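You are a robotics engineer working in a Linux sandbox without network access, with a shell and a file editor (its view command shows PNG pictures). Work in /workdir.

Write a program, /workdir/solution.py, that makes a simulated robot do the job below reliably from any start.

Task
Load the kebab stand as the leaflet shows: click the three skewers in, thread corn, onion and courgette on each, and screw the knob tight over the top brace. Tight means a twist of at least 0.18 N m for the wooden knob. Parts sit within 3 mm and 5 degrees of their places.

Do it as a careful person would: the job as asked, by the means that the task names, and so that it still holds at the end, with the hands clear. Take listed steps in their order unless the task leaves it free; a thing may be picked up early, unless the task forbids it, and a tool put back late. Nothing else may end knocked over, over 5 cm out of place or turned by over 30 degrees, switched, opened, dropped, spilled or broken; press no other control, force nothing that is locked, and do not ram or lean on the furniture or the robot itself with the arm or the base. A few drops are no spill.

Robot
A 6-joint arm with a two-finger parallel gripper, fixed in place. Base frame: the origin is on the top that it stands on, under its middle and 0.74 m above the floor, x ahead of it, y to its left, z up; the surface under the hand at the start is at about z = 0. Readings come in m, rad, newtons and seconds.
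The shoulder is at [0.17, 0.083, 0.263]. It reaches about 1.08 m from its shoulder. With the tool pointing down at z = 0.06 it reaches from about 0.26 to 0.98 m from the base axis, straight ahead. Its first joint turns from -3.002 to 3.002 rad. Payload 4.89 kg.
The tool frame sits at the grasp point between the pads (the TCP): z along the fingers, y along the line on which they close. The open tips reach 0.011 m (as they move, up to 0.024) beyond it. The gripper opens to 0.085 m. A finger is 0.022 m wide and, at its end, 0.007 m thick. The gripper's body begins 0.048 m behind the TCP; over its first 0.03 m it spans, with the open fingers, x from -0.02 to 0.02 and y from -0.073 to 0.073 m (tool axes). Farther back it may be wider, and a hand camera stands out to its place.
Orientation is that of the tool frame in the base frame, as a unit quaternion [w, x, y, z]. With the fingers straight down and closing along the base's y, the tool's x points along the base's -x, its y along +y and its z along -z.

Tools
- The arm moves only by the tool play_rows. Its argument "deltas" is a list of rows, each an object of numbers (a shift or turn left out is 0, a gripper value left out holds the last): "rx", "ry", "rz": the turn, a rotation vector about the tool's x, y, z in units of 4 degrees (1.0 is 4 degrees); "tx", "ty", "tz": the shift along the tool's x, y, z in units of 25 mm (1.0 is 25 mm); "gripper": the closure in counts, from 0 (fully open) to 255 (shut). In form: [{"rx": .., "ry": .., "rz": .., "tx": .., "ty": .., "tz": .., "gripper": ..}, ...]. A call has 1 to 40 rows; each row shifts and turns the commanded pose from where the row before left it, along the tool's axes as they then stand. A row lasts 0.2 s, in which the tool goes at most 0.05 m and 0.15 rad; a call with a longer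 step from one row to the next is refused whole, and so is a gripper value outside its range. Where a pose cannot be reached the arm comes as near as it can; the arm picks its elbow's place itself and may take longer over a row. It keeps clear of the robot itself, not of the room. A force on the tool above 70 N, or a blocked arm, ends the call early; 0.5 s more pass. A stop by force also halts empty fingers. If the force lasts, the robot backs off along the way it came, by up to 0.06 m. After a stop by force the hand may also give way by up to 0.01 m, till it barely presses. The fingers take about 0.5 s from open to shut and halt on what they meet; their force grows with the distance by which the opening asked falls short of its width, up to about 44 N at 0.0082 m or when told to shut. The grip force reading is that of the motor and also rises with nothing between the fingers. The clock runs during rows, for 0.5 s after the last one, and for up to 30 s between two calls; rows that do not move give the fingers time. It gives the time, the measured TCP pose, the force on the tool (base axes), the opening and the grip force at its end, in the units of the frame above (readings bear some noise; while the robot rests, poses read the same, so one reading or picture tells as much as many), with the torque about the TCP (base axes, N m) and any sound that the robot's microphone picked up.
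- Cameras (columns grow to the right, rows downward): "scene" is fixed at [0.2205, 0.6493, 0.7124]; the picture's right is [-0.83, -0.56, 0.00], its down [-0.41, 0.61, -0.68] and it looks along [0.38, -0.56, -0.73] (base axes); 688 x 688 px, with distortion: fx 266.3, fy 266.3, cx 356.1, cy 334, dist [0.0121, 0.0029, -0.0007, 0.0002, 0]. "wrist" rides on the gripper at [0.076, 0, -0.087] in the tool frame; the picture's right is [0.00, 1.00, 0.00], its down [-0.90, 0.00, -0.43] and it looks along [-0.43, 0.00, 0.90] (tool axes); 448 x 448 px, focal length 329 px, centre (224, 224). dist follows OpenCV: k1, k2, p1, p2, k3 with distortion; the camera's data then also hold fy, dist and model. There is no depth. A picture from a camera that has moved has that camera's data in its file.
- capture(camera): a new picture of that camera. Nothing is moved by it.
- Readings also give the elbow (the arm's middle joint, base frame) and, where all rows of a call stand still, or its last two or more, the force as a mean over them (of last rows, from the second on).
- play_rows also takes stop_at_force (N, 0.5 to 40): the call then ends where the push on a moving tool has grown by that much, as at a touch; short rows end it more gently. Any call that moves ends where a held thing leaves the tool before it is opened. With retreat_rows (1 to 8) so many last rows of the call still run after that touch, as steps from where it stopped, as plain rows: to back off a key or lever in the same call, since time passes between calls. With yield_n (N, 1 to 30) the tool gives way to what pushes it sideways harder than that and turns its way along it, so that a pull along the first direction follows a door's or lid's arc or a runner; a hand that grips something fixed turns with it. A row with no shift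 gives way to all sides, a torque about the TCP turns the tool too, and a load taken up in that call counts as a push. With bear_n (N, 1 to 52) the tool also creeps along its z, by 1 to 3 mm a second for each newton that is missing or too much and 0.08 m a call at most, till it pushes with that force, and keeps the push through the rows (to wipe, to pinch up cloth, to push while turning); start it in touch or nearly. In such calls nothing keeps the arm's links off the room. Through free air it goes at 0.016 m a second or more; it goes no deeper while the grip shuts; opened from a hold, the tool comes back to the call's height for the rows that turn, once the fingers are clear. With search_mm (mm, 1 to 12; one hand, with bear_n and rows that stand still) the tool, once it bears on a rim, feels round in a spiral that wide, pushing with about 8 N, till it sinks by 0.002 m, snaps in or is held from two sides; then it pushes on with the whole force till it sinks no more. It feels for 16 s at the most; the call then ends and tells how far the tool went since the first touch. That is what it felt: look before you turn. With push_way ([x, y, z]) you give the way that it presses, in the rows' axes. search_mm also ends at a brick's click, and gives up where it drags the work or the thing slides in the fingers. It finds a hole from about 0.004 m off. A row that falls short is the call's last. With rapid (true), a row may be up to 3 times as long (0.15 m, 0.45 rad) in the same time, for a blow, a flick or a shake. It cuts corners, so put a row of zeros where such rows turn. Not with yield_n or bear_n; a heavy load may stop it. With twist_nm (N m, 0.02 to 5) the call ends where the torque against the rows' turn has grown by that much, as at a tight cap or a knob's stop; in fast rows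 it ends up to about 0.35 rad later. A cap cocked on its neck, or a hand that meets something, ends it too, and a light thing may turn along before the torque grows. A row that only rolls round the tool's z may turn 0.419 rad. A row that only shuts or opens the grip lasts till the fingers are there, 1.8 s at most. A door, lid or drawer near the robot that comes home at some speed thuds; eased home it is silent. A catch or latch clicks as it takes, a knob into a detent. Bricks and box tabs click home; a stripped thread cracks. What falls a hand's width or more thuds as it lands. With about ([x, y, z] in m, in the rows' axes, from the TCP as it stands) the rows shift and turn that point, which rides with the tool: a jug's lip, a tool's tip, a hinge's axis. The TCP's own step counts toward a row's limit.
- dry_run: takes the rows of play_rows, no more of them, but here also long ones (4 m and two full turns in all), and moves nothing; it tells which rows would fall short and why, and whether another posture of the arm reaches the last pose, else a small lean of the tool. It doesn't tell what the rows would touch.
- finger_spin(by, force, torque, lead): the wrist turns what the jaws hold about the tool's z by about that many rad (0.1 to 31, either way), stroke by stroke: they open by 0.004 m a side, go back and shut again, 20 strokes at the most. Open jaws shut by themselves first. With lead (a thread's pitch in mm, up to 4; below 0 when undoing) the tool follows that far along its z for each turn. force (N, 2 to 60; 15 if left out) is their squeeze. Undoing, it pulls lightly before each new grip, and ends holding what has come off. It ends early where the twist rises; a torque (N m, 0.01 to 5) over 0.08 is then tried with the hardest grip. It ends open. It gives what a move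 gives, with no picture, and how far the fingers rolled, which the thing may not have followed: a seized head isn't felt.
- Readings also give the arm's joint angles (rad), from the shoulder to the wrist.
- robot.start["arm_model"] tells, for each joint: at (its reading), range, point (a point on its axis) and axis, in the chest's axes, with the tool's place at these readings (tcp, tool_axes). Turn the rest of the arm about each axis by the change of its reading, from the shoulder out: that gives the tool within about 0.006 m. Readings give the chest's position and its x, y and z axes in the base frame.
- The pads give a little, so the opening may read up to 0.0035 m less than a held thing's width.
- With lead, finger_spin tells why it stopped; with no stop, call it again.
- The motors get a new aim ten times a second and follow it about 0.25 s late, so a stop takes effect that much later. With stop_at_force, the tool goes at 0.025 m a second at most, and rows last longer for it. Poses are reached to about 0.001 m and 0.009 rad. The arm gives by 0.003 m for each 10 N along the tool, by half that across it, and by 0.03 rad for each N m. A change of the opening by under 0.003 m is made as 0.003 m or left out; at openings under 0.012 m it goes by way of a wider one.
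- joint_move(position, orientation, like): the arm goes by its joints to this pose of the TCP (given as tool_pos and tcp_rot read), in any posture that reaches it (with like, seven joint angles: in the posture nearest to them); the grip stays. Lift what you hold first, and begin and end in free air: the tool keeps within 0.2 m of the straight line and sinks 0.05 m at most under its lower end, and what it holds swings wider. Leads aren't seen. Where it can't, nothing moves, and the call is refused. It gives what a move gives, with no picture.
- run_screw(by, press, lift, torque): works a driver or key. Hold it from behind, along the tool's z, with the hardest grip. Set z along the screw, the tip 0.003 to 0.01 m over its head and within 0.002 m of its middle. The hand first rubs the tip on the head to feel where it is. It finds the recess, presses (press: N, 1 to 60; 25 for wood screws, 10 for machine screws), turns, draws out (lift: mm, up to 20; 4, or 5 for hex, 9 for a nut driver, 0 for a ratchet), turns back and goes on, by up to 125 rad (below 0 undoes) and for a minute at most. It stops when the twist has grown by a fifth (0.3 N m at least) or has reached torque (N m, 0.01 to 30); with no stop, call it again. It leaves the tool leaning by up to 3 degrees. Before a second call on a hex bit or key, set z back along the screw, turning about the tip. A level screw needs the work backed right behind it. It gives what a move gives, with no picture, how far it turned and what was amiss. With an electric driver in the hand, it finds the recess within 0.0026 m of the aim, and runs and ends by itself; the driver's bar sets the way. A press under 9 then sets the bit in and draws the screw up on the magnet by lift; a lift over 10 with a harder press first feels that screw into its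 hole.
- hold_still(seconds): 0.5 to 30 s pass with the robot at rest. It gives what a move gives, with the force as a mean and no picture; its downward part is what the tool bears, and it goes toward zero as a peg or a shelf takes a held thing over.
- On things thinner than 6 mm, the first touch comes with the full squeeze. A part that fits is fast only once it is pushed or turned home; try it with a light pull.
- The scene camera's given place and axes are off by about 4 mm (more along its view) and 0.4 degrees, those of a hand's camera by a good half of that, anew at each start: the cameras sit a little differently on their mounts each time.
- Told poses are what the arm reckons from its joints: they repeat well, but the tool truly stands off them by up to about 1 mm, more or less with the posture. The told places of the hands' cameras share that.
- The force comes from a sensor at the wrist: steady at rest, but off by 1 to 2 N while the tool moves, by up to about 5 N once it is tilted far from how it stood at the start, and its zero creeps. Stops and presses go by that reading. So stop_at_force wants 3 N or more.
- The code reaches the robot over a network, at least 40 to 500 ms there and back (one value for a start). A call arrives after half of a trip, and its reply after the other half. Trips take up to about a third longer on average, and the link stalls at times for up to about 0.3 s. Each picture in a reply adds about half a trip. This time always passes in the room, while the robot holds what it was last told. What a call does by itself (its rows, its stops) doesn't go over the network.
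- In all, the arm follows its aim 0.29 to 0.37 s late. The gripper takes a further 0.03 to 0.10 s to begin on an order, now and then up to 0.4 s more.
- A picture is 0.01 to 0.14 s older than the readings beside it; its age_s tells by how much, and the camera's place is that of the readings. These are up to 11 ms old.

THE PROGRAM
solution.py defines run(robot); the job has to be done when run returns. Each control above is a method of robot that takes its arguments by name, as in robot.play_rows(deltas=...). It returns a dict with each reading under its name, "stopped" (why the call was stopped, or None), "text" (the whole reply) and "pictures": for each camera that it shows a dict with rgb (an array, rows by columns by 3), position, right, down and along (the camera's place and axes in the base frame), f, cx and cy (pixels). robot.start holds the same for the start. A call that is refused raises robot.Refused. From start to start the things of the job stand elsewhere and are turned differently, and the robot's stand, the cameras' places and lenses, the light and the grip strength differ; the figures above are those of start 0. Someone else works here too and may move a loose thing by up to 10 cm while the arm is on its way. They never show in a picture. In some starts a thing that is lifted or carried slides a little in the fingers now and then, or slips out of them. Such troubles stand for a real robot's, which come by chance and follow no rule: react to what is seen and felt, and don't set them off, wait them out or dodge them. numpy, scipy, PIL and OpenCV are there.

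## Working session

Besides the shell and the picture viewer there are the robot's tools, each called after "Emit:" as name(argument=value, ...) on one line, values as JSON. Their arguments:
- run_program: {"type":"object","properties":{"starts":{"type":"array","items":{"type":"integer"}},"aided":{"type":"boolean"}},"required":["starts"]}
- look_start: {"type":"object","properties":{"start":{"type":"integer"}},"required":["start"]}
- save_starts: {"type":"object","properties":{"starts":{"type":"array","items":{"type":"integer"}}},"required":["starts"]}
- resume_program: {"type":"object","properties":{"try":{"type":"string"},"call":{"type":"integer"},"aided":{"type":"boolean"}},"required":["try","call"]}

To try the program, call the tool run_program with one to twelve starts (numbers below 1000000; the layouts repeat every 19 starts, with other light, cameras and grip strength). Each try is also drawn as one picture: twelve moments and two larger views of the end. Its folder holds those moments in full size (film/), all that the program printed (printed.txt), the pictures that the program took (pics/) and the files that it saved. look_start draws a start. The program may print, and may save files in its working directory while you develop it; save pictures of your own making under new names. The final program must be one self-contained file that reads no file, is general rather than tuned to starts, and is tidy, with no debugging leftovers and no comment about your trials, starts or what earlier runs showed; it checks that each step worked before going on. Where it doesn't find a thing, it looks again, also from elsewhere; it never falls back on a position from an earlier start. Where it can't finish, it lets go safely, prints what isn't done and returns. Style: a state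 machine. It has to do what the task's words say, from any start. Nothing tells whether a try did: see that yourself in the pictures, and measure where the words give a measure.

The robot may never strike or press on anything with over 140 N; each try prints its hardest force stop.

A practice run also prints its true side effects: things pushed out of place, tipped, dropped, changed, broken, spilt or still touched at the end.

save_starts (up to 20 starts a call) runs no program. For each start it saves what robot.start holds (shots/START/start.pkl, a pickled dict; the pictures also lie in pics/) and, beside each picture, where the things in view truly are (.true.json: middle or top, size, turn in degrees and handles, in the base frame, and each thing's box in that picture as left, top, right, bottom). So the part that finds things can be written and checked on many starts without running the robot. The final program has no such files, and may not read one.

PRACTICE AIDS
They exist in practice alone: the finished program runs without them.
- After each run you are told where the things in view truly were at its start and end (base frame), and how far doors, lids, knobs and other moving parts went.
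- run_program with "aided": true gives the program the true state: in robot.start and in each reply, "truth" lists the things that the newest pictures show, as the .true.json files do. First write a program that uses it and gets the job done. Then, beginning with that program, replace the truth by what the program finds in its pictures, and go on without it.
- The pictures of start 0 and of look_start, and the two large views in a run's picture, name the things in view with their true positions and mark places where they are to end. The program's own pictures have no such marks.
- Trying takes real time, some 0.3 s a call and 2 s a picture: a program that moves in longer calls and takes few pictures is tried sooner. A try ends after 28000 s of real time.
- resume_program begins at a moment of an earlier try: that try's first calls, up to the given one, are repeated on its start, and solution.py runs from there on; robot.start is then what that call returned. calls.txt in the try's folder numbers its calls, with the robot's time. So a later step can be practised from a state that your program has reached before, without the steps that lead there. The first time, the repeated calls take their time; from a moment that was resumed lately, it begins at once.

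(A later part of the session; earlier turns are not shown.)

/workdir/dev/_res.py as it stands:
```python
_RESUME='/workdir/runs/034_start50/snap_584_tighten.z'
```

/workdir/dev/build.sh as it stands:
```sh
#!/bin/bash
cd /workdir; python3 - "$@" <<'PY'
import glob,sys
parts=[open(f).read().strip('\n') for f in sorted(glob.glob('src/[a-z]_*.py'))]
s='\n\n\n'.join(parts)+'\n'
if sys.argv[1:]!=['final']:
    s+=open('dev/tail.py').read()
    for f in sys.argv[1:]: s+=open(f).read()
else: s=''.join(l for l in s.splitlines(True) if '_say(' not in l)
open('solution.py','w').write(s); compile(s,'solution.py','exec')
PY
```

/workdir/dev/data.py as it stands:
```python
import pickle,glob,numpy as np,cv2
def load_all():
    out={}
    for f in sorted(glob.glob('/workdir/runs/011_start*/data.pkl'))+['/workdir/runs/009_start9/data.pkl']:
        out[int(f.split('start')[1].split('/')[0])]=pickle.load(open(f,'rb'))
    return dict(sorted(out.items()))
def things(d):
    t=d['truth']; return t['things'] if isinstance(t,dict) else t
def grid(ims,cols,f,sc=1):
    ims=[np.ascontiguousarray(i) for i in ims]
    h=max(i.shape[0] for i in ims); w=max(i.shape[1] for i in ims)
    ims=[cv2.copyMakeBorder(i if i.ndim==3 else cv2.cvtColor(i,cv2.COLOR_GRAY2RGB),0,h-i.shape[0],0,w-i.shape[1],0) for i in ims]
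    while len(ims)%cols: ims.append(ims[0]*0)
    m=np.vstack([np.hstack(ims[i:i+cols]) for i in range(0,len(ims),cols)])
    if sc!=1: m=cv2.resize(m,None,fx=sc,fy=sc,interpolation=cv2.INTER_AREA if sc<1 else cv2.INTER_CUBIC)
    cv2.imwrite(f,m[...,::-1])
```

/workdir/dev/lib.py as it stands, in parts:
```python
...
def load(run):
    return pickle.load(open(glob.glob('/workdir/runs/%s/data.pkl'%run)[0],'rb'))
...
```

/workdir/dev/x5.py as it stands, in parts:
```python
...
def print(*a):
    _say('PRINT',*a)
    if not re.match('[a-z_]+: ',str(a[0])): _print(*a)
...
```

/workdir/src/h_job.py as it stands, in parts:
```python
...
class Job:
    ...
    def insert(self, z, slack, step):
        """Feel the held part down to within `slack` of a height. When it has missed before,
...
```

```bash
cd /workdir && grep -n "finger_spin" runs/047_start76/calls.txt; ls runs/047_start76/pics | wc -l; ls runs/047_start76/pics | grep png | tail -70 | tr '\n' ' '; cat dev/res.sh; cat dev/raw.py | head -30; cat dev/tail.py
```

```text
468:468 612.1 s finger_spin
469:469 614.3 s finger_spin
470:470 616.5 s finger_spin
304
452_wrist.png 460_wrist.png 465_wrist.png 470_wrist.png 474_wrist.png 479_wrist.png 493_wrist.png 499_wrist.png 507_wrist.png 512_wrist.png 522_wrist.png 527_wrist.png 530_wrist.png 533_wrist.png 536_wrist.png 539_wrist.png 542_wrist.png 546_wrist.png 549_wrist.png 552_wrist.png 555_wrist.png 558_wrist.png 561_wrist.png 564_wrist.png 568_wrist.png 573_wrist.png 578_wrist.png 581_wrist.png 584_wrist.png 587_wrist.png 590_wrist.png 593_wrist.png 597_wrist.png 600_wrist.png 603_wrist.png 606_wrist.png 609_wrist.png 612_wrist.png 618_wrist.png 623_wrist.png 627_wrist.png 630_wrist.png 633_wrist.png 639_wrist.png 644_wrist.png 648_wrist.png 651_wrist.png 654_wrist.png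 657_wrist.png 660_wrist.png 663_wrist.png 666_wrist.png 669_wrist.png 672_wrist.png 675_wrist.png 679_wrist.png 682_wrist.png 687_wrist.png 692_wrist.png 695_wrist.png 698_wrist.png 701_wrist.png 704_wrist.png 708_wrist.png 711_wrist.png 714_wrist.png 717_wrist.png 720_wrist.png 723_wrist.png 728_wrist.png #!/bin/bash
# res.sh run call_state [extra]
cd /workdir; f=$(ls /workdir/runs/$1/snap_$2*.z | head -1); echo "_RESUME='$f'" > dev/_res.py; echo $f; shift; shift; dev/build.sh dev/_res.py "$@"
import sys; sys.path.insert(0,'/workdir/dev')
from data import *
# usage: raw.py cols scale RUN i,j,k
ims=[]
for i in sys.argv[4].split(','):
    im=cv2.imread('/workdir/runs/%s/pics/%03d_wrist.png'%(sys.argv[3],int(i)))[...,::-1].copy()
    ims.append(cv2.putText(im,i,(2,14),0,0.5,(255,255,0)))
grid(ims,int(sys.argv[1]),'/workdir/dev/v.png',float(sys.argv[2]))

# ---- development logging (not part of the final program)
import pickle as _pk, time as _tm, traceback as _tb
_LOG=[]; _J=[None]; _S=['']
def _say(*a): _F.write(" ".join(map(str,a))+"\n"); _F.flush()
def _truth_of(part):
    K=part.kind; nm={'skewer':'steel skewer','knob':'wooden knob'}.get(K.name,K.name); c=part.pose.point([0,0,0.0455 if K is SKEWER else -K.depth/2])
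    T=[t for d in _LOG[-3:] for t in d['truth'] or [] if t['name']==nm][::-1]
    if not T: return '%s at %s tilt %.0f'%(nm,c.round(3).tolist(),np.degrees(part.pose.tilt))
    t=min(T,key=lambda t:norm(t['centre']-c)); return '%s at %s d=%s tilt %.0f/%d'%(nm,t['centre'],np.round(1e3*(c-t['centre']),1).tolist(),np.degrees(part.pose.tilt),t['tilt'])
class _Proxy:
    def __init__(s,r): s._r=r; s.start=r.start; s.Refused=r.Refused; s.n=0; s.moved=0
    def __getattr__(s,k):
        f=getattr(s._r,k)
        def g(**kw):
            j=_J[0]
            if s.moved: _F.write('      err %s\n'%np.round(1e3*(j.arm.position-j.arm.p),1).tolist()) if norm(j.arm.position-j.arm.p)>0.0008 else 0
            s.moved=k not in('capture','dry_run')
            r=f(**kw); s.n+=1
            if k=='capture':
                a=j.arm; w=j.world
                _LOG.append(dict(n=s.n,tag=_S[0],pic=dict(r['pictures']['wrist']),p=a.position,R=a.axes,gap=a.gap,truth=r.get('truth'),mount=w.mount.copy(),bias=w.bias.copy(),
                   held=w.held and (w.held.kind.name,w.held.pose.origin,w.held.pose.axes),stand=w.stand and (w.stand.pose.origin,w.stand.pose.axes,[(k.name,p) for k,p in w.stand.loads])))
                x=''
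                if w.held and r.get('truth'):
                    nm={'skewer':'steel skewer','knob':'wooden knob'}.get(w.held.kind.name,w.held.kind.name); K=w.held.kind
                    c=w.carried().point([0,0,0.0455 if K is SKEWER else -K.depth/2]); T=[t for t in r['truth'] if t['name']==nm]
                    if T:
                        t=min(T,key=lambda t:norm(t['centre']-c)); x='HELD %s d=%s dtilt=%.0f'%(nm,np.round(1e3*(t['centre']-c),1).tolist(),t['tilt']-np.degrees(w.carried().tilt))
                _say('  #%d pic %d'%(s.n,len(_LOG)-1),x)
            elif k=='dry_run':
                if 'fall short' in r['text']: _say('  #%d dry: %s'%(s.n,r['text'][:170].replace('\n',' ')))
            else:
                _say('  #%d %s n=%d %s t=%.0f p=%s F=%s T=%s gap=%.4f/%.0f %s %s'%(s.n,k[:5],len(kw.get('deltas',[])),{a:b for a,b in kw.items() if a not in('deltas','position','orientation','like')} or '',r['t'],r['tool_pos'],np.round(r['ft_force'],1).tolist(),np.round(r['ft_torque'],2).tolist(),r['finger_gap'],r['finger_force'],r.get('heard') or '',(r['stopped'] or '').replace('the force on the tool changed by as much as was asked','FORCE')[:110].split('; the commanded')[0]))
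                for ln in r['text'].splitlines():
                    if re.search('short|reach|felt|rolled|stroke',ln): _say('     >',ln[:300])
            return r
        return g
import io as _io, zlib as _zl
def _snap(j,name):
    G={id(v):k for k,v in globals().items() if isinstance(v,(type,Kind)) or callable(v) and getattr(v,'__module__',None)==run.__module__}
    class P(_pk.Pickler):
        def persistent_id(s,o):
            if isinstance(o,_Proxy): return '_proxy'
            return G.get(id(o))
    b=_io.BytesIO(); keep=j.sightings; j.sightings=[]
    P(b).dump((name,j)); j.sightings=keep
    open('snap_%d_%s.z'%(j.arm.robot.n,name),'wb').write(_zl.compress(b.getvalue(),1))
def _unsnap(f,proxy):
    class U(_pk.Unpickler):
        def persistent_load(s,k): return proxy if k=='_proxy' else globals()[k]
    return U(_io.BytesIO(_zl.decompress(open(f,'rb').read()))).load()
def _wrap(name):
    f=getattr(Job,name)
    def g(self):
        _S[0]=name; _say(name.upper(),'cpu=%.0f'%_tm.process_time(),self.part and (self.part.kind.name,self.part.pose.origin.round(4).tolist(),round(np.degrees(self.part.pose.tilt),1)))
        if name in('choose','examine','carry','plug_in','set_down','thread_on','seat_brace','screw_on','tighten','verify','inspect','recover','finish'): _snap(self,name)
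        try: return f(self)
        except Setback as e: _say('  SETBACK',e); raise
    setattr(Job,name,g)
for _s in State:
    if _s is not State.DONE: _wrap(_s.name.lower())
def run(robot):
    global _F
    _F=open('log.txt','w'); px=_Proxy(robot); first=State.SURVEY
    if '_RESUME' in globals():
        name,j=_unsnap(_RESUME,px); first=State[name.upper()]; px.n=int(_RESUME.split('snap_')[1].split('_')[0]); _J[0]=j
        px.start=dict(px.start,pictures=_pk.load(open('/workdir/shots/0/start.pkl','rb'))['pictures'])
        for a,b in((j,Job(px)),(j.world,World(j.arm))):
            for k,v in b.__dict__.items(): a.__dict__.setdefault(k,v)
    else: j=_J[0]=Job(px)
    try:
        if '_prepare' in globals(): _prepare(j)
        else: j.run(first)
    except Exception: print(_tb.format_exc()[-1500:])
    _say('END cpu=%.0f'%_tm.process_time(),'mount',j.world.mount.round(4),j.world.bias.round(4))
    w=j.world; print('loads',w.stand and len(w.stand.loads))
    _pk.dump(dict(log=_LOG,room=w.room.surface(),parts=[(p.kind.name,p.pose.origin) for p in w.parts],table=w.room.table,seen=w.room.seen),open('data.pkl','wb'))
```

```bash
cd /workdir && cat src/f_kit.py src/f_lost.py
```

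```text
# ---------------------------------------------------------------- the kit

PITCH_RADIUS = 0.0535       # of the sockets round the post, and of the brace's eyes
PLACES = PITCH_RADIUS * level(np.arange(3) * 2 * np.pi / 3)
TRAY_RADIUS, SOCKET_TOP, POST_TOP = 0.0888, 0.0237, 0.156
ROD, PEG = 0.114, 0.023     # a skewer's length above and below the top of its collar
THREAD, THREAD_PITCH = 34, 1.25     # how far the knob turns to its seat, and mm per turn
BOARD_TOP = 0.008
RACK_PITCH = 0.055          # between the holes of the block that the skewers stand in
RACK_TOP = np.mgrid[-0.026:0.026:7j, -0.026:0.026:7j, 0.024:0.024:1j].reshape(3, -1).T     # round a hole


@dataclass(eq=False)
class Kind:
    """A kind of part. Its origin is the middle of its top face (a skewer's: of its collar)."""
    name: str
    count: int
    top: float          # height of that face where the part waits
    seat: float         # and on the stand
    width: float        # between the pads
    grip: float         # where the TCP holds it, above that face
    edges: list         # sets of circles to measure it by; a second serves where gloss hides the first
    body: list          # upright cylinders: (centre of the top, radius, height)
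    shades: tuple = ()  # of these cylinders

    @property
    def depth(self):
        return max(height - top[2] for top, _, height in self.body)

    @property
    def middle(self):
        """The height of the middle of its first and thickest cylinder."""
        return self.body[0][0][2] - self.body[0][2] / 2


def slice_kind(name, height, seat, width, grip, shade, *edges):
    return Kind(name, 3, height, seat, width, grip,
                [[Circle((0, 0, 0), radius, signal, radius / 30)] for radius, signal in edges],
                [(0 * UP, width / 2, height)], (shade,))


SKEWER = Kind("skewer", 3, 0.032, 0.034, 0.005, 0.072, [[Circle((0, 0, 0), 0.0129, blue)]],
              [(0 * UP, 0.0125, 0.008), (-0.008 * UP, 0.0035, PEG - 0.008), (ROD * UP, 0.0025, ROD)],
              (STEEL, STEEL, thin))
CORN = slice_kind("corn wheel", 0.030, 0.064, 0.044, 0.004, YELLOW, (0.0135, blue), (0.0215, green))
ONION = slice_kind("onion slice", 0.024, 0.088, 0.043, 0.008, PURPLE, (0.0202, green))
COURGETTE = slice_kind("courgette slice", 0.027, 0.115, 0.041, 0.005, GREEN, (0.0200, green))
BRACE = Kind("top brace", 1, 0.018, 0.148, 0.032, 0.012,
             [[Circle((0, 0, 0), 0.0157, whiteness)]
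              + [Circle(eye - 0.014 * UP, 0.0098, whiteness) for eye in PLACES]],
             [(0 * UP, 0.016, 0.018)]
             + [(eye * out - 0.014 * UP, 0.009, 0.004) for eye in PLACES for out in (0.6, 1)])
KNOB = Kind("knob", 1, 0.031, 0.179, 0.032, 0.002,
            [[Circle((0, 0, -0.003), 0.0152, not_blue, depth=0.016)]],
            [(-0.001 * UP, 0.0155, 0.020), (-0.021 * UP, 0.009, 0.010)], (BROWN, YELLOW))
SLICES = (CORN, ONION, COURGETTE)
SLICE_RIM = Circle((0, 0, 0), 0.021, oval=0.0008)
LEAFLET_ORDER = (SKEWER, *SLICES, BRACE, KNOB)


def surface(pose, body):
    """Points on the walls of a thing's cylinders."""
    return pose.point(np.vstack([
        rings(np.array(top) - drop * UP, [radius], max(6, int(radius * 900)))[0]
        for top, radius, height in body for drop in np.linspace(0, height, 2 + int(height / 0.01))]))


@dataclass(eq=False)
class Part:
    kind: Kind
    pose: Pose
    stray: bool = False     # it has fallen or tipped, and is known by its outline only

    def surface(self):
        return surface(self.pose, self.kind.body)


class Stand:
    """The stand's pose, and the parts that have been seen to sit on it."""

    def __init__(self, pose):
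        self.pose = pose
        self.loads = []     # (kind, place) in the order of loading; the post is place None

    def seat(self, kind, place):
        offset = 0 if place is None else PLACES[place]
        return Pose(self.pose.point(offset + kind.seat * UP), self.pose.axes)

    def free_places(self, kind):
        return [place for place in (range(3) if kind.count == 3 else [None])
                if (kind, place) not in self.loads]

    def uppermost(self, place):
        return next((kind for kind, at in reversed(self.loads) if at == place), None)

    def circles(self, edge=0):
        """The tray's rim and whatever is uppermost at each socket."""
        circles = [Circle((0, 0, 0.016), TRAY_RADIUS, not_blue)]
        for place, offset in enumerate(PLACES):
            kind = self.uppermost(place)
            circles.append(replace(kind.edges[edge][0], centre=offset + kind.seat * UP) if kind
                           else Circle(offset + SOCKET_TOP * UP, 0.0103))
        return circles

    def columns(self):
        """Clouds of points: on the post, and on what each place carries."""
        loads = {place: [surface(self.seat(kind, at), kind.body) for kind, at in self.loads if at == place]
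                 for _, place in self.loads}
        return [surface(self.pose, [(POST_TOP * UP, 0.006, POST_TOP)]), *map(np.vstack, loads.values())]

    def surface(self):
        body = [(0.018 * UP, TRAY_RADIUS, 0.018)] + [(at + SOCKET_TOP * UP, 0.01, 0.01) for at in PLACES]
        return np.vstack([surface(self.pose, body), *self.columns()])


# ---------------------------------------------------------------- finding things

def is_table(colour):
    return blueness(colour) > 0.08


def which_slice(view, pose):
    """By the skin at its rim and on its side: purple, or else bright yellow or dark green."""
    points = rings(pose.origin, [0.008, 0.016, 0.021, 0.021], axis=pose.axis)
    points[3] -= 0.006 * pose.axis
    colour, clear = view.sample(points)
    clear[3] &= np.vecdot(unit(points[2] - pose.origin), unit(view.origin - points[3])) > 0.05
    (core, flesh), skin = np.median(colour[:2], 1), colour[2:][clear[2:]]
    purple = np.median((skin[:, 0] + skin[:, 2]) / skin[:, 1]) if len(skin) else np.nan
    if not purple < 1.86:
        return ONION if purple > 2 and flesh[2] > 0.87 * flesh[1] else None
    red, _, blu = (skin / core).T
    return CORN if red.mean() + 0.46 * np.percentile(red - blu, 85) > 0.8 else COURGETTE


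def shows_brass(view, point):
    """From above, the knob's neck shows only when the knob has tipped over."""
    return np.nan_to_num(view.share(YELLOW, rings(point, np.linspace(0.004, 0.022, 10)))).mean() > 0.03


def candidates(view, chart):
    """Spots in a picture that look like loose parts: (kind, point); any slice counts as onion."""
    colour, clear = view.sample(chart.points)
    red, grn, blu = np.moveaxis(colour, -1, 0)
    bright, table, mean = light(colour), is_table(colour), chart.ring_mean
    wood = (red > 0.88 * grn) & (blu < 0.88 * grn)
    brown = (red > grn) & (red > 1.12 * blu) & (bright < 1.3)
    core, face = mean(bright, 0.006, 0.0115), mean(bright, 0.012, 0.017)
    hole = (core - mean(bright, 0, 0.003)) * (core > 1.15)
    pale = ndimage.grey_closing(bright, 3) > 1.1    # bridges an onion's dark rings
    collar = mean(blu, 0.004, 0.011)
    white = (bright > 1.05) & (blu > 0.9 * grn) & ~table
    scores = (
        (BRACE, hole * (mean(white, 0.007, 0.012) > 0.8) * (mean(white, 0.02, 0.04) < 0.5), 0.2),
        (ONION, hole * (mean(pale, 0.006, 0.017) > 0.85) * (face - mean(bright, 0.024, 0.029) > 0.15), 0.2),
        (SKEWER, (collar - mean(blu, 0.014, 0.019)) * (collar > 1.15)
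         * (mean(wood, 0.015, 0.022) > 0.6), 0.3),
        (KNOB, mean(brown, 0, 0.021) * (mean(brown, 0, 0.011) > 0.8)
         * (mean(table, 0.024, 0.032) > 0.55), 0.4))
    in_sight = (mean(clear, 0, 0.022) > 0.92) & (view.slant(chart.points) < deg(48))
    return [(kind, point) for kind, score, floor in scores
            for point in chart.peaks(score * in_sight, floor, 0.016)]


def fit_part(views, kind, pose, rise=0.0, tilt=0.0, reaches=(0.0035, 0.0012)):
    """Fit a part's pose to the pictures; None if they do not show such a part there."""
    for circles in kind.edges:
        fit = fit_circles(views, pose, circles,
                          [0.003, 0.003, rise, tilt, tilt, 0.05 * (kind is BRACE)], reaches)
        if fit.support.mean() > 0.6 and abs(fit.radii[0] - circles[0].radius) < 0.0016:
            return fit.pose
    return None


def fit_slice(view, point):
    """The kind and the pose of the slice near a point, or None for both."""
    rim = fit_circles([view], Pose(point), [SLICE_RIM], [0.003, 0.003, 0, 0.1, 0.1, 0], (0.0035,))
    kind = rim.support[0] > 0.55 and which_slice(view, rim.pose)
    if not kind:
        return None, None
    guess = Pose(view.slide(rim.pose.origin, (kind.top + BOARD_TOP / 2) * UP), rim.pose.axes)
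    return kind, fit_part([view], kind, guess, tilt=0.1)


def fit_brace(view, point):
    """The brace with its hub near a point, flat on the table or propped up on one side."""
    fits = []
    for rise, tilt in [(0, 0 * UP)] + [(0.015, 0.3 * way) for way in level(deg(np.arange(0, 360, 60)))]:
        hub = Pose(view.slide(point, (BRACE.top + rise) * UP), turn(tilt))
        arms = rings(hub.point(-0.014 * UP), np.linspace(0.03, 0.06, 8), 120, hub.axis)
        threefold = np.fft.fft(whiteness(view.sample(arms)[0]).mean(0))[3] / 120
        if abs(threefold) > 0.04:
            guess = hub.changed(np.r_[0, 0, 0, -np.angle(threefold) / 3 * UP])
            fits.append(fit_circles([view], guess, BRACE.edges[0],
                                    [0.003, 0.003, rise, *[10 * rise] * 2, 0.05], (0.006, 0.003, 0.0012)))
            if not rise and fits[0].support.min() > 0.6:
                break
    best = max(fits, key=lambda fit: fit.support.sum(), default=None)
    return best.pose if best and best.support.mean() > 0.6 else None


def find_parts(view, chart):
    """The loose parts that one picture shows within a chart."""
    parts = []
    for kind, point in candidates(view, chart):
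        if any(flat_distance(view.slide(point, part.pose.origin), part.pose.origin) < 0.02
               for part in parts):
            continue
        if kind is BRACE:
            pose = fit_brace(view, point)
        elif kind in SLICES:
            kind, pose = fit_slice(view, point)
        elif kind is KNOB and view.slant(point) < deg(30) and shows_brass(view, point):
            continue
        else:
            middle = view.slide(point, (0.017 if kind is KNOB else kind.top) * UP)
            pose = fit_part([view], kind, Pose(at_height(middle, kind.top)))
        if pose:
            parts.append(Part(kind, pose))
    return parts


def measure_part(views, sightings, kind):
    """A part's pose from several pictures, given where each of them alone shows it."""
    sight = [unit(pose.origin - view.origin) for view, pose in zip(views, sightings)]
    across = [np.eye(3) - np.outer(way, way) for way in sight]
    centre = np.linalg.solve(sum(across), sum(a @ pose.origin for a, pose in zip(across, sightings)))
    guess = Pose(centre, sightings[-1].axes if kind is BRACE else np.eye(3))
    pose = fit_part(views, kind, guess, 0.005, 0.2 * (kind in (*SLICES, BRACE)), (0.003, 0.0015, 0.001))
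    if pose and pose.tilt < deg(5):
        floor = min((0, BOARD_TOP), key=lambda z: abs(z + kind.top - pose.origin[2]))
        lying = abs(floor + kind.top - pose.origin[2]) < 0.003
        flat = Pose(views[-1].slide(pose.origin, (floor + kind.top) * UP) if lying else pose.origin,
                    turn(pose.yaw * UP))
        pose = fit_part(views[-1:], kind, flat, reaches=(0.0015,))
    return pose


def fit_stand(view, stand, guess):
    for edge in (0, -1):
        fit = fit_circles([view], guess, stand.circles(edge), [0.005, 0.005, 0, 0, 0, 0.1],
                          (0.005, 0.003, 0.0012))
        if fit.support[0] > 0.25 and np.sort(fit.support[1:])[1] > 0.5:
            return fit.pose
    return None


def find_stand(view, stand, centre, half):
    """Search a picture for the dark tray, and turn the stand till its three tops match."""
    chart = Chart(at_height(centre, 0.016), half, 0.002)
    colour, clear = view.sample(chart.points)
    dark = (light(colour) < 0.8) & ~is_table(colour) & clear

    def share(mask, inner, outer):
        return chart.ring_mean(mask & clear, inner, outer) / (chart.ring_mean(clear, inner, outer) + 0.1)

    score = share(dark, 0.066, 0.088) * share(~dark, 0.089, 0.10)
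    for point in chart.peaks(score, 0.3, 0.05, 3):
        def brightness(pose):
            return sum(light(view.sample(rings(pose.point(c.centre), [0.75 * c.radius], 16))[0]).mean()
                       - light(view.sample(rings(pose.point(c.centre), [c.radius + 0.004], 16))[0]).mean()
                       for c in stand.circles(-1)[1:])

        rim = fit_circles([view], Pose(at_height(point, 0)), stand.circles()[:1],
                          [0.01, 0.01, 0, 0, 0, 0], (0.008, 0.003)).pose
        turns = [Pose(rim.origin, turn((stand.pose.yaw + yaw) * UP)) for yaw in deg(np.arange(-57, 61, 3))]
        pose = fit_stand(view, stand, max(turns, key=brightness))
        if pose:
            return pose
    return None


def fit_held(view, kind, pose):
    """The pose of a part between the fingers, where it may have slid down; None if unclear."""
    def fit(slide):
        guess = pose.changed(np.r_[-slide * UP, 0, 0, 0])
        face = np.median(view.sample(rings(guess.origin, [0.6 * edge.radius], axis=pose.axis))[0][0], 0)
        circle = replace(edge, signal=lambda colour: -norm(colour - face))
        return fit_circles([view], guess, [circle], [0.0001, 0.0004, 0.004, 0, 0, 0], (0.003, 0.001))

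    edge = SLICE_RIM if kind is CORN else kind.edges[0][0]
    best = max(map(fit, np.arange(0, 0.06 if kind is SKEWER else 0.02, 0.004)), key=lambda fit: fit.support[0])
    return best.pose if best.support[0] > 0.6 else None


def height_over_seat(view, kind, seat):
    """How far above its seat on the stand a picture shows a part; None if it is not there."""
    rises = np.arange(0, 0.04 if kind in SLICES else 0.02, 0.006)
    for rise, (edge, *_) in itertools.product(rises, kind.edges):
        fit = fit_circles([view], seat.changed(np.r_[rise * UP, 0, 0, 0]), [edge],
                          [0.001, 0.001, 0.002, 0, 0, 0])
        if (fit.support[0] > 0.48 and abs(fit.radii[0] - edge.radius) < 0.0013
                and flat_distance(fit.pose.origin, seat.origin) < 0.003
                and (kind not in SLICES or which_slice(view, fit.pose) is kind)):
            return fit.pose.origin[2] - seat.origin[2]
    return None
# ---------------------------------------------------------------- parts that have fallen

def outline(view, origins, axes, cylinder):
    """The outline of a part's cylinder for many poses at once, as points and outward normals.
    A normal is as long as the piece of outline that it stands for."""
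    top, radius, height = cylinder
    axes = axes[:, None]
    middle = origins[:, None] + (top[2] - height / 2) * axes
    sight = unit(middle - view.origin)
    side = unit(np.cross(axes, sight))
    far, along = np.cross(side, axes), np.cross(sight, side)
    steepness, length = abs(np.vecdot(axes, sight))[..., None], np.vecdot(axes, along)[..., None]
    n, m = 1 + int(height / 0.006), 1 + int(radius / 0.003)
    wall, cap = (np.arange(n)[:, None] + 0.5) / n - 0.5, (np.arange(m)[:, None] + 0.5) / m * np.pi
    points, normals = [], []
    for way in (1, -1):
        end = middle + way * height / 2 * axes
        facing = np.sign(np.vecdot(view.origin - end, way * axes))[..., None]
        points += [middle + wall * height * axes + way * radius * side,
                   end + radius * (np.cos(cap) * side + facing * np.sin(cap) * far)]
        normals += [np.repeat(way * side * length * height / n, n, 1),
                    (steepness * np.cos(cap) * side + way * np.sin(cap) * along) * radius * np.pi / m]
    return np.hstack(points), np.hstack(normals)


def lowest_point(kind, origins, axes):
    slope = np.hypot(axes[..., 0], axes[..., 1])
    return np.min([origins[..., 2] + (top[2] - drop) * axes[..., 2] - radius * slope
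                   for top, radius, height in kind.body for drop in (0, height)], 0)


def match_outline(views, kind, middles, axes, margin):
    """For each of a part's cylinders and for many poses: the length of outline that has the
    right shade on its inside only, and the length that is in sight."""
    matched, seen = np.zeros((2, len(kind.body), len(axes)))
    for view, (k, shade) in itertools.product(views, enumerate(kind.shades)):
        points, normals = outline(view, middles - kind.middle * axes, axes, kind.body[k])
        contrast = (view.share(shade, points - min(margin, 0.7 * kind.body[k][1]) * unit(normals))
                    - 1.5 * view.share(shade, points + margin * unit(normals)))
        if k:
            rays, ahead = points - view.origin, (middles - view.origin)[:, None]
            share = np.vecdot(ahead, axes[:, None]) / np.vecdot(rays, axes[:, None])
            contrast[(share < 1) & (norm(share[..., None] * rays - ahead) < kind.body[0][1])] = np.nan
        matched[k] += np.nansum(contrast * norm(normals), 1)
        seen[k] += (np.isfinite(contrast) * norm(normals)).sum(1)
    return matched, seen


def fit_outline(views, kind, middles, axes):
    """Breed the pose that fits the pictures best from a crowd of guesses, each the middle of
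    the part's thickest cylinder and its axis. Returns the length of outline that matches
    and the pose, which is None if it fits badly."""
    rng = np.random.default_rng(0)
    lever = 0.08 if kind is SKEWER else 0.025
    crowd = np.hstack([middles, lever * axes])
    for margin in np.r_[np.geomspace(0.004, 0.001, 10), np.full(8 * len(views), 0.001)]:
        middles, axes = crowd[:, :3], unit(crowd[:, 3:])
        matched, seen = match_outline(views, kind, middles, axes, margin)
        floor = lowest_point(kind, middles - kind.middle * axes, axes)
        cost = (0.2 * seen - matched).sum(0) + 0.3 * abs(floor) + 20 * np.maximum(-0.001 - floor, 0)
        best = np.hstack([middles, lever * axes])[np.argsort(cost)[:30]]
        a, b, c = best[rng.integers(30, size=(3, 170))]
        crowd = np.vstack([best, a + rng.uniform(0, 0.9, (170, 1)) * (b - c)
                           + rng.normal(0, margin / 4, a.shape)])
    middle, axis = best[:1, :3], unit(best[:1, 3:])
    matched, seen = match_outline(views, kind, middle, axis, 0.002)
    _say("outline", kind.name, middle[0].round(4), axis[0].round(2), np.round([matched.sum() / max(seen.sum(), 1e-6), seen[0, 0] / len(views) / (2 * np.pi * kind.body[0][1]), matched[0, 0] / max(seen[0, 0], 1e-6), matched.sum() / len(views)], 2)) if matched.sum() > 0.04 else 0
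    sound = (matched.sum() > max(0.06 * len(views), 0.4 * seen.sum())
             and seen[0, 0] > 3 * kind.body[0][1] * len(views) and matched[0, 0] > 0)
    return (matched.sum(), Pose(middle[0] - kind.middle * axis[0], swing(axis[0]))) if sound else (0, None)


def find_stray(view, chart, kind):
    """The pose of a part of this kind, however it lies, that one picture shows; or None."""
    rng = np.random.default_rng(0)
    shade = np.nan_to_num(view.share(kind.shades[0], chart.points))
    size = 0.008 if kind is SKEWER else 0.014
    score = chart.ring_mean(shade, 0, size) - 1.5 * chart.ring_mean(shade, 2 * size, 3 * size)
    fits = [(0, None)]
    for point in chart.peaks(score * (view.slant(chart.points) < deg(48)), 0.2, 0.015, 10):
        axes = unit(rng.normal(size=(6000 if kind is SKEWER else 600, 3)))
        middles = view.slide(point, kind.body[0][1] * UP) + rng.normal(0, 0.002, axes.shape)
        fits.append(fit_outline([view], kind, middles, axes))
    return max(fits, key=lambda fit: fit[0])[1]


def measure_stray(views, sightings, kind):
    """A fallen part's pose from several pictures, given how each of them alone shows it."""
    rng = np.random.default_rng(0)
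    middles, axes = [], []
    for view, pose in zip(views, sightings):
        ray = pose.point(kind.middle * UP) - view.origin
        middles.append(view.origin + (1.03 - rng.exponential(0.06, (1500, 1))) * ray)
        axes += [pose.axis + rng.normal(0, 0.6, (1000, 1)) * unit(ray), rng.normal(size=(500, 3))]
    return fit_outline(views, kind, np.vstack(middles), unit(np.vstack(axes)))[1]
```

```bash
cd /workdir && sed -n 425,500p runs/047_start76/calls.txt | tr '\n' ';' ; echo; ls runs/047_start76/pics | grep png | tail -82 | head -20 | tr '\n' ' '; cat src/e_fit.py; cat dev/data.py
```

```text
425 543.1 s dry_run;426 544.4 s play_rows;427 544.5 s capture;428 545.0 s dry_run;429 547.7 s play_rows;430 547.8 s capture;431 549.5 s play_rows;432 549.8 s dry_run;433 551.7 s play_rows;434 552.5 s joint_move;435 552.6 s capture;436 553.1 s dry_run;437 554.0 s play_rows;438 556.4 s play_rows;439 557.5 s play_rows;440 559.0 s play_rows;441 559.2 s dry_run;442 564.1 s play_rows;443 565.0 s joint_move;444 567.8 s play_rows;445 568.9 s play_rows;446 570.4 s play_rows;447 570.6 s dry_run;448 573.1 s play_rows;449 573.1 s capture;450 574.3 s play_rows;451 574.5 s dry_run;452 576.3 s play_rows;453 577.1 s joint_move;454 577.2 s capture;455 577.5 s dry_run;456 578.4 s play_rows;457 580.9 s play_rows;458 581.9 s play_rows;459 583.4 s play_rows;460 583.6 s dry_run;461 586.6 s play_rows;462 586.7 s capture;463 587.0 s dry_run;464 588.3 s play_rows;465 589.2 s joint_move;466 591.2 s play_rows;467 591.3 s capture;468 612.1 s finger_spin;469 614.3 s finger_spin;470 616.5 s finger_spin;471 617.5 s play_rows;472 618.5 s play_rows;473 619.3 s joint_move;474 619.4 s dry_run;475 620.9 s play_rows;476 621.0 s capture;477 622.6 s play_rows;478 623.5 s joint_move;479 623.6 s dry_run;480 626.9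 s play_rows;481 627.0 s capture;482 627.6 s dry_run;483 629.8 s play_rows;484 629.9 s capture;485 630.3 s dry_run;486 633.6 s play_rows;487 633.7 s capture;488 634.5 s dry_run;489 637.4 s play_rows;490 637.5 s capture;491 638.3 s dry_run;492 641.0 s play_rows;493 641.0 s capture;494 641.5 s dry_run;495 644.2 s play_rows;496 644.3 s capture;497 644.8 s dry_run;498 647.1 s play_rows;499 647.2 s capture;500 648.1 s dry_run;
389_wrist.png 392_wrist.png 397_wrist.png 406_wrist.png 411_wrist.png 416_wrist.png 419_wrist.png 424_wrist.png 433_wrist.png 438_wrist.png 443_wrist.png 447_wrist.png 452_wrist.png 460_wrist.png 465_wrist.png 470_wrist.png 474_wrist.png 479_wrist.png 493_wrist.png 499_wrist.png 
# ---------------------------------------------------------------- measuring round edges

@dataclass
class Pose:
    """Where a thing is; its z axis is the axis of the round part."""
    origin: np.ndarray
    axes: np.ndarray = field(default_factory=lambda: np.eye(3))

    @property
    def axis(self):
        return self.axes[:, 2]

    @property
    def yaw(self):
        return bearing(self.axes[:, 0])

    @property
    def tilt(self):
        return np.arccos(np.clip(self.axis[2], -1, 1))

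    def point(self, local):
        return self.origin + np.asarray(local, float) @ self.axes.T

    def changed(self, by):
        """Shifted and turned along its own axes."""
        return Pose(self.point(by[:3]), self.axes @ turn(by[3:]))

    def seen_from(self, p, R):
        return Pose(R.T @ (self.origin - p), R.T @ self.axes)

    def carried_by(self, p, R):
        return Pose(p + R @ self.origin, R @ self.axes)


def green(colour):
    return colour[..., 1]


def blue(colour):
    return colour[..., 2]


def whiteness(colour):
    return colour.min(-1)


def not_blue(colour):
    return -2 * blueness(colour)


@dataclass
class Circle:
    """A round edge of a thing, across which `signal` falls on the way out."""
    centre: tuple
    radius: float
    signal: object = green
    oval: float = 0.0        # how far it may be out of round
    depth: float = 0.0       # for an outline: the height of the cylinder below it
    band: float = 0.002      # how wide the surfaces on its two sides are


@dataclass
class Fit:
    pose: Pose
    support: np.ndarray      # for each circle, the share of its edge that was found in place
    error: float
    radii: np.ndarray
    mount: np.ndarray


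SPOKES = 64


def edge_points(view, pose, circle, reach):
    """Lines of sight to a circle's edge (camera frame), searched within `reach` of its guess."""
    step = 0.0002
    centre = pose.point(np.array(circle.centre) - circle.depth / 2 * UP)
    pixel = norm(centre - view.origin) / view.picture["f"]
    span = int(max(circle.band, 1.5 * pixel) / step)
    n = int(reach / step) + span
    points = rings(centre, circle.radius + np.arange(-n, n + 1) * step, SPOKES, pose.axis)
    ends = view.slide(centre + circle.depth / 2 * pose.axis, centre, pose.axis) - centre
    points += np.sign((points[-1] - centre) @ ends)[:, None] * ends
    colour, clear = view.sample(points)
    signal = circle.signal(colour)
    broad = ndimage.correlate1d(signal, np.r_[np.ones(span), 0, -np.ones(span)] / span, axis=0)
    sharp = -ndimage.gaussian_filter1d(signal, 0.6 * pixel / step, axis=0, order=1)
    coarse = span + np.argmax(broad[span:-span], 0)
    near = abs(np.arange(len(signal))[:, None] - coarse) <= max(0.0008, pixel) / step
    best = np.clip(np.argmax(np.where(near, sharp, -9), 0), 1, len(signal) - 2)
    spoke = np.arange(SPOKES)
    a, b, c = (sharp[best + k, spoke] for k in (-1, 0, 1))
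    good = ((b >= a) & (b >= c) & (broad[coarse, spoke] > 0.1)
            & ndimage.minimum_filter1d(clear, 2 * span, axis=0)[best, spoke])
    between = (a - c) / np.minimum(2 * (a - 2 * b + c), -1e-9)
    found = points[best, spoke] + between[:, None] * (points[1] - points[0])
    return (found[good] - view.origin) @ view.axes, clear[n].sum()


def edge_offsets(view, pose, circle, rays, shape):
    """How far outside a circle these lines of sight pass."""
    points = view.origin + rays @ view.axes.T

    def in_plane(drop):
        centre = pose.point(np.array(circle.centre) - drop * UP)
        return ((view.slide(points, centre, pose.axis) - centre) @ pose.axes)[:, :2]

    out = in_plane(0.0)
    if circle.depth:
        down = in_plane(circle.depth) - out
        out = out + down * np.clip(-(out * down).sum(1) / (down * down).sum(1), 0, 1)[:, None]
    twice = 2 * np.arctan2(out[:, 1], out[:, 0])
    return norm(out) - circle.radius - shape @ [np.ones_like(twice), np.cos(twice), np.sin(twice)]


def fit_circles(views, pose, circles, give, reaches=(0.003, 0.0015), mount=None):
    """Fit a thing's pose to its round edges. `give` tells how far each of the six coordinates
    may be off (0: it is known). With `mount`, the camera's mounting is fitted as well."""
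    pairs = list(itertools.product(views, enumerate(circles)))
    scale = np.r_[give, np.repeat([0.003, deg(0.3)], 3) * (mount is not None),
                  np.ravel([(0.0006, c.oval, c.oval) for c in circles])]
    free = scale > 0
    values = np.zeros(len(scale))
    if mount is not None:
        values[6:12] = mount
        for view in views:
            view.mount(mount)

    def offsets(x):
        values[free] = x * scale[free]
        if mount is not None:
            for view in views:
                view.mount(values[6:12])
        shapes, moved = values[12:].reshape(-1, 3), pose.changed(values[:6])
        return [edge_offsets(view, moved, circle, points, shapes[k])
                for (view, (k, circle)), (points, _) in zip(pairs, edges)]

    def cost(x, tolerance):
        off = np.concatenate(offsets(x)) / tolerance
        return np.r_[np.sign(off) * np.sqrt(np.log1p(off ** 2)), stiffness * x]

    stiffness = np.r_[np.ones(6), np.full(6, 5.0), np.ones(3 * len(circles))][free]
    for reach in reaches:
        now = pose.changed(values[:6])
        edges = [edge_points(view, now, circle, reach) for view, (_, circle) in pairs]
        rest = offsets(least_squares(cost, values[free] / scale[free], args=(reach / 5,),
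                                     xtol=1e-5, ftol=1e-5, x_scale="jac").x)
    hits, seen = np.zeros((2, len(circles)))
    for (_, (k, circle)), (_, visible), off in zip(pairs, edges, rest):
        hits[k] += (abs(off) < 0.0008 + circle.oval / 2).sum()
        seen[k] += max(visible, SPOKES / 2)
    rest = np.concatenate(rest)
    return Fit(pose.changed(values[:6]), hits / seen, np.median(abs(rest)) if len(rest) else 1.0,
               values[12::3] + [c.radius for c in circles], values[6:12].copy())

import pickle,glob,numpy as np,cv2
def load_all():
    out={}
    for f in sorted(glob.glob('/workdir/runs/011_start*/data.pkl'))+['/workdir/runs/009_start9/data.pkl']:
        out[int(f.split('start')[1].split('/')[0])]=pickle.load(open(f,'rb'))
    return dict(sorted(out.items()))
def things(d):
    t=d['truth']; return t['things'] if isinstance(t,dict) else t
def grid(ims,cols,f,sc=1):
    ims=[np.ascontiguousarray(i) for i in ims]
    h=max(i.shape[0] for i in ims); w=max(i.shape[1] for i in ims)
    ims=[cv2.copyMakeBorder(i if i.ndim==3 else cv2.cvtColor(i,cv2.COLOR_GRAY2RGB),0,h-i.shape[0],0,w-i.shape[1],0) for i in ims]
    while len(ims)%cols: ims.append(ims[0]*0)
    m=np.vstack([np.hstack(ims[i:i+cols]) for i in range(0,len(ims),cols)])
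    if sc!=1: m=cv2.resize(m,None,fx=sc,fy=sc,interpolation=cv2.INTER_AREA if sc<1 else cv2.INTER_CUBIC)
    cv2.imwrite(f,m[...,::-1])
```

```bash
cd /workdir && python3 dev/raw.py 4 0.9 047_start76 443,447,452,460,465,470,474,479,493,499,507,512
```

```text
(no output)
```

View /workdir/dev/v.png

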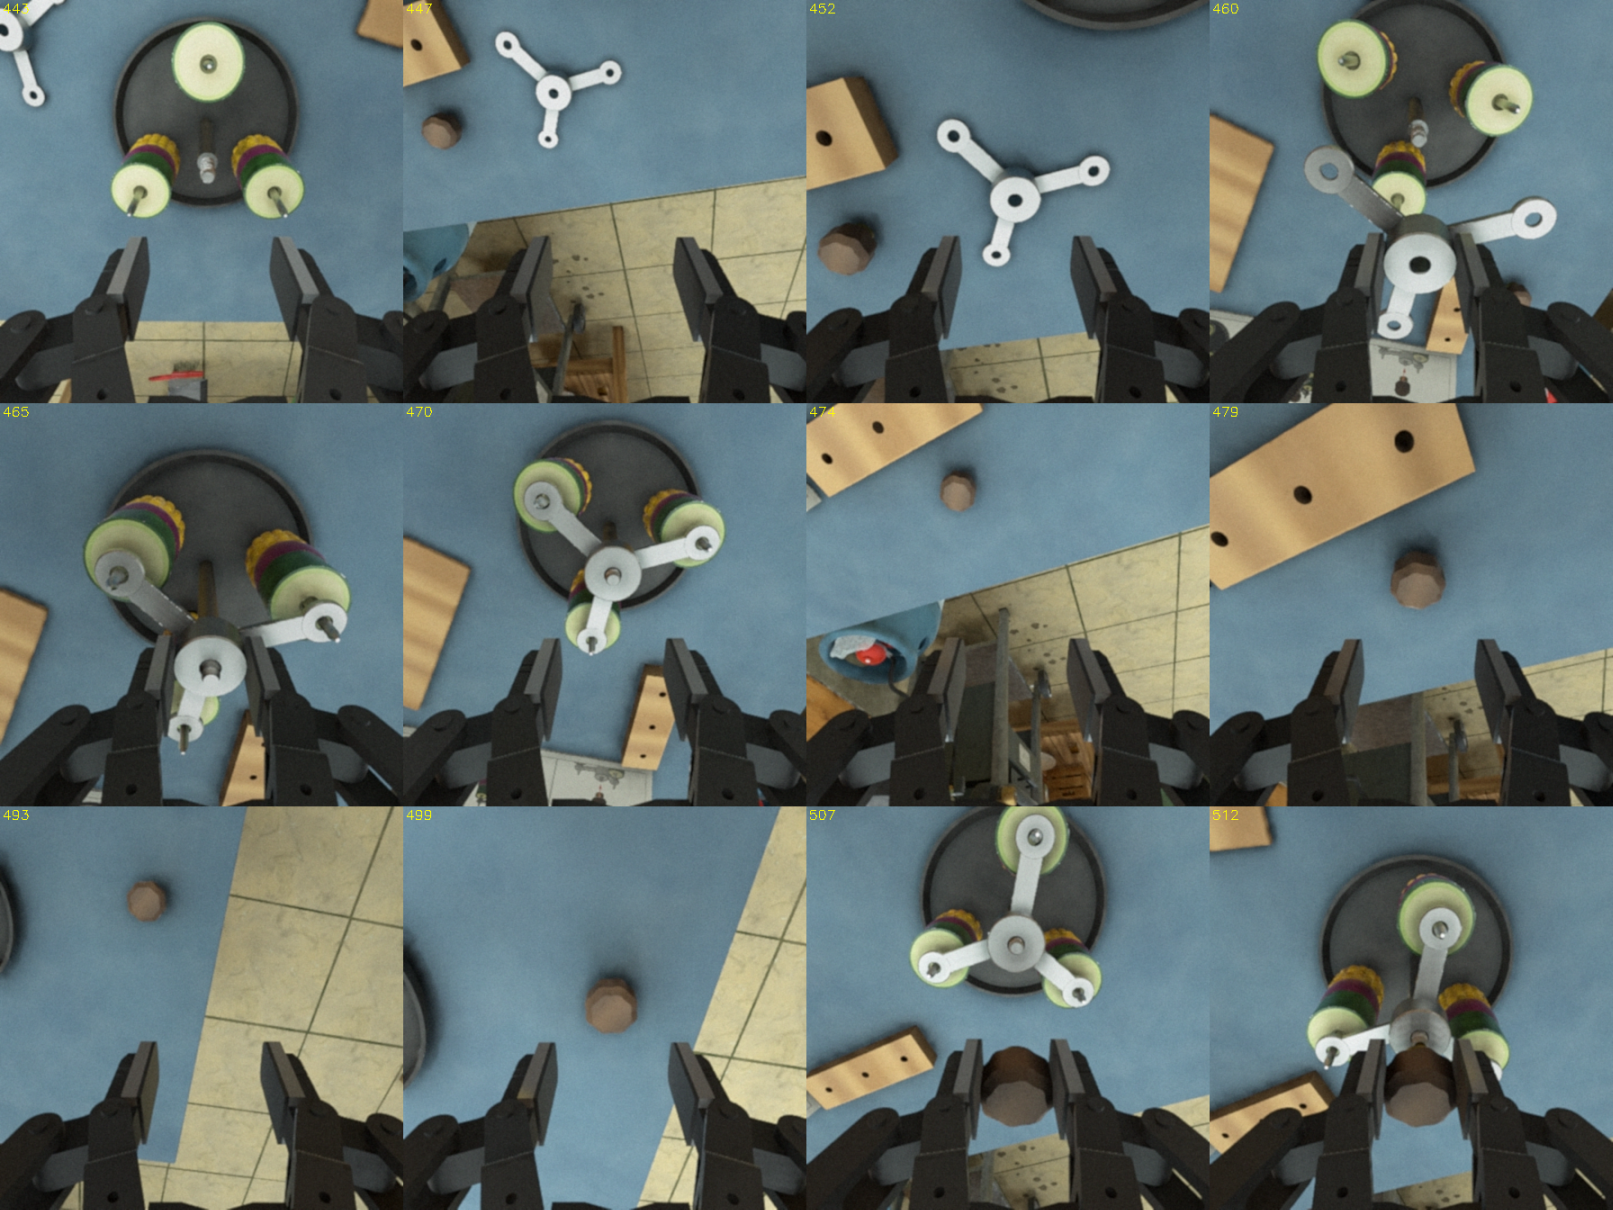

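```bash
cd /workdir && cat > /tmp/cmp.py <<'E'
import sys,glob,re; sys.path.insert(0,'/workdir/dev')
from data import *
import json
ims=[]
def pics(run): return sorted(glob.glob('/workdir/runs/%s/pics/*_wrist.png'%run),key=lambda f:int(f.split('/')[-1].split('_')[0]))
L=[('047_start76',[f for f in pics('047_start76') if int(f.split('/')[-1][:3]) in (507,512,522,527)])]
for r in ('047_start77','047_start80'): L.append((r,pics(r)[-4:]))
for r,fs in L:
    for f in fs:
        j=json.load(open(f[:-3]+'json')); print(r,f.split('/')[-1],np.round(j['position'],4))
        im=cv2.imread(f)[...,::-1].copy(); ims.append(cv2.putText(im,r[-2:]+' '+f.split('/')[-1][:3],(2,14),0,0.5,(255,255,0)))
grid(ims,4,'/workdir/dev/v.png',1)
E
python3 /tmp/cmp.py
```

```text
047_start76 507_wrist.png [ 0.7285 -0.1262  0.3052]
047_start76 512_wrist.png [ 0.6911 -0.1131  0.2745]
047_start76 522_wrist.png [ 0.7099 -0.1354  0.2973]
047_start76 527_wrist.png [ 0.7383 -0.255   0.4117]
047_start77 428_wrist.png [ 0.8477 -0.2396  0.1846]
047_start77 436_wrist.png [ 0.6377 -0.2521  0.3058]
047_start77 441_wrist.png [ 0.6072 -0.2265  0.2791]
047_start77 469_wrist.png [ 0.6658 -0.2485  0.2972]
047_start80 452_wrist.png [ 0.5571 -0.2746  0.1843]
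047_start80 460_wrist.png [ 0.6801 -0.1148  0.305 ]
047_start80 465_wrist.png [ 0.6426 -0.1004  0.2736]
047_start80 491_wrist.png [ 0.7027 -0.1042  0.297 ]
```

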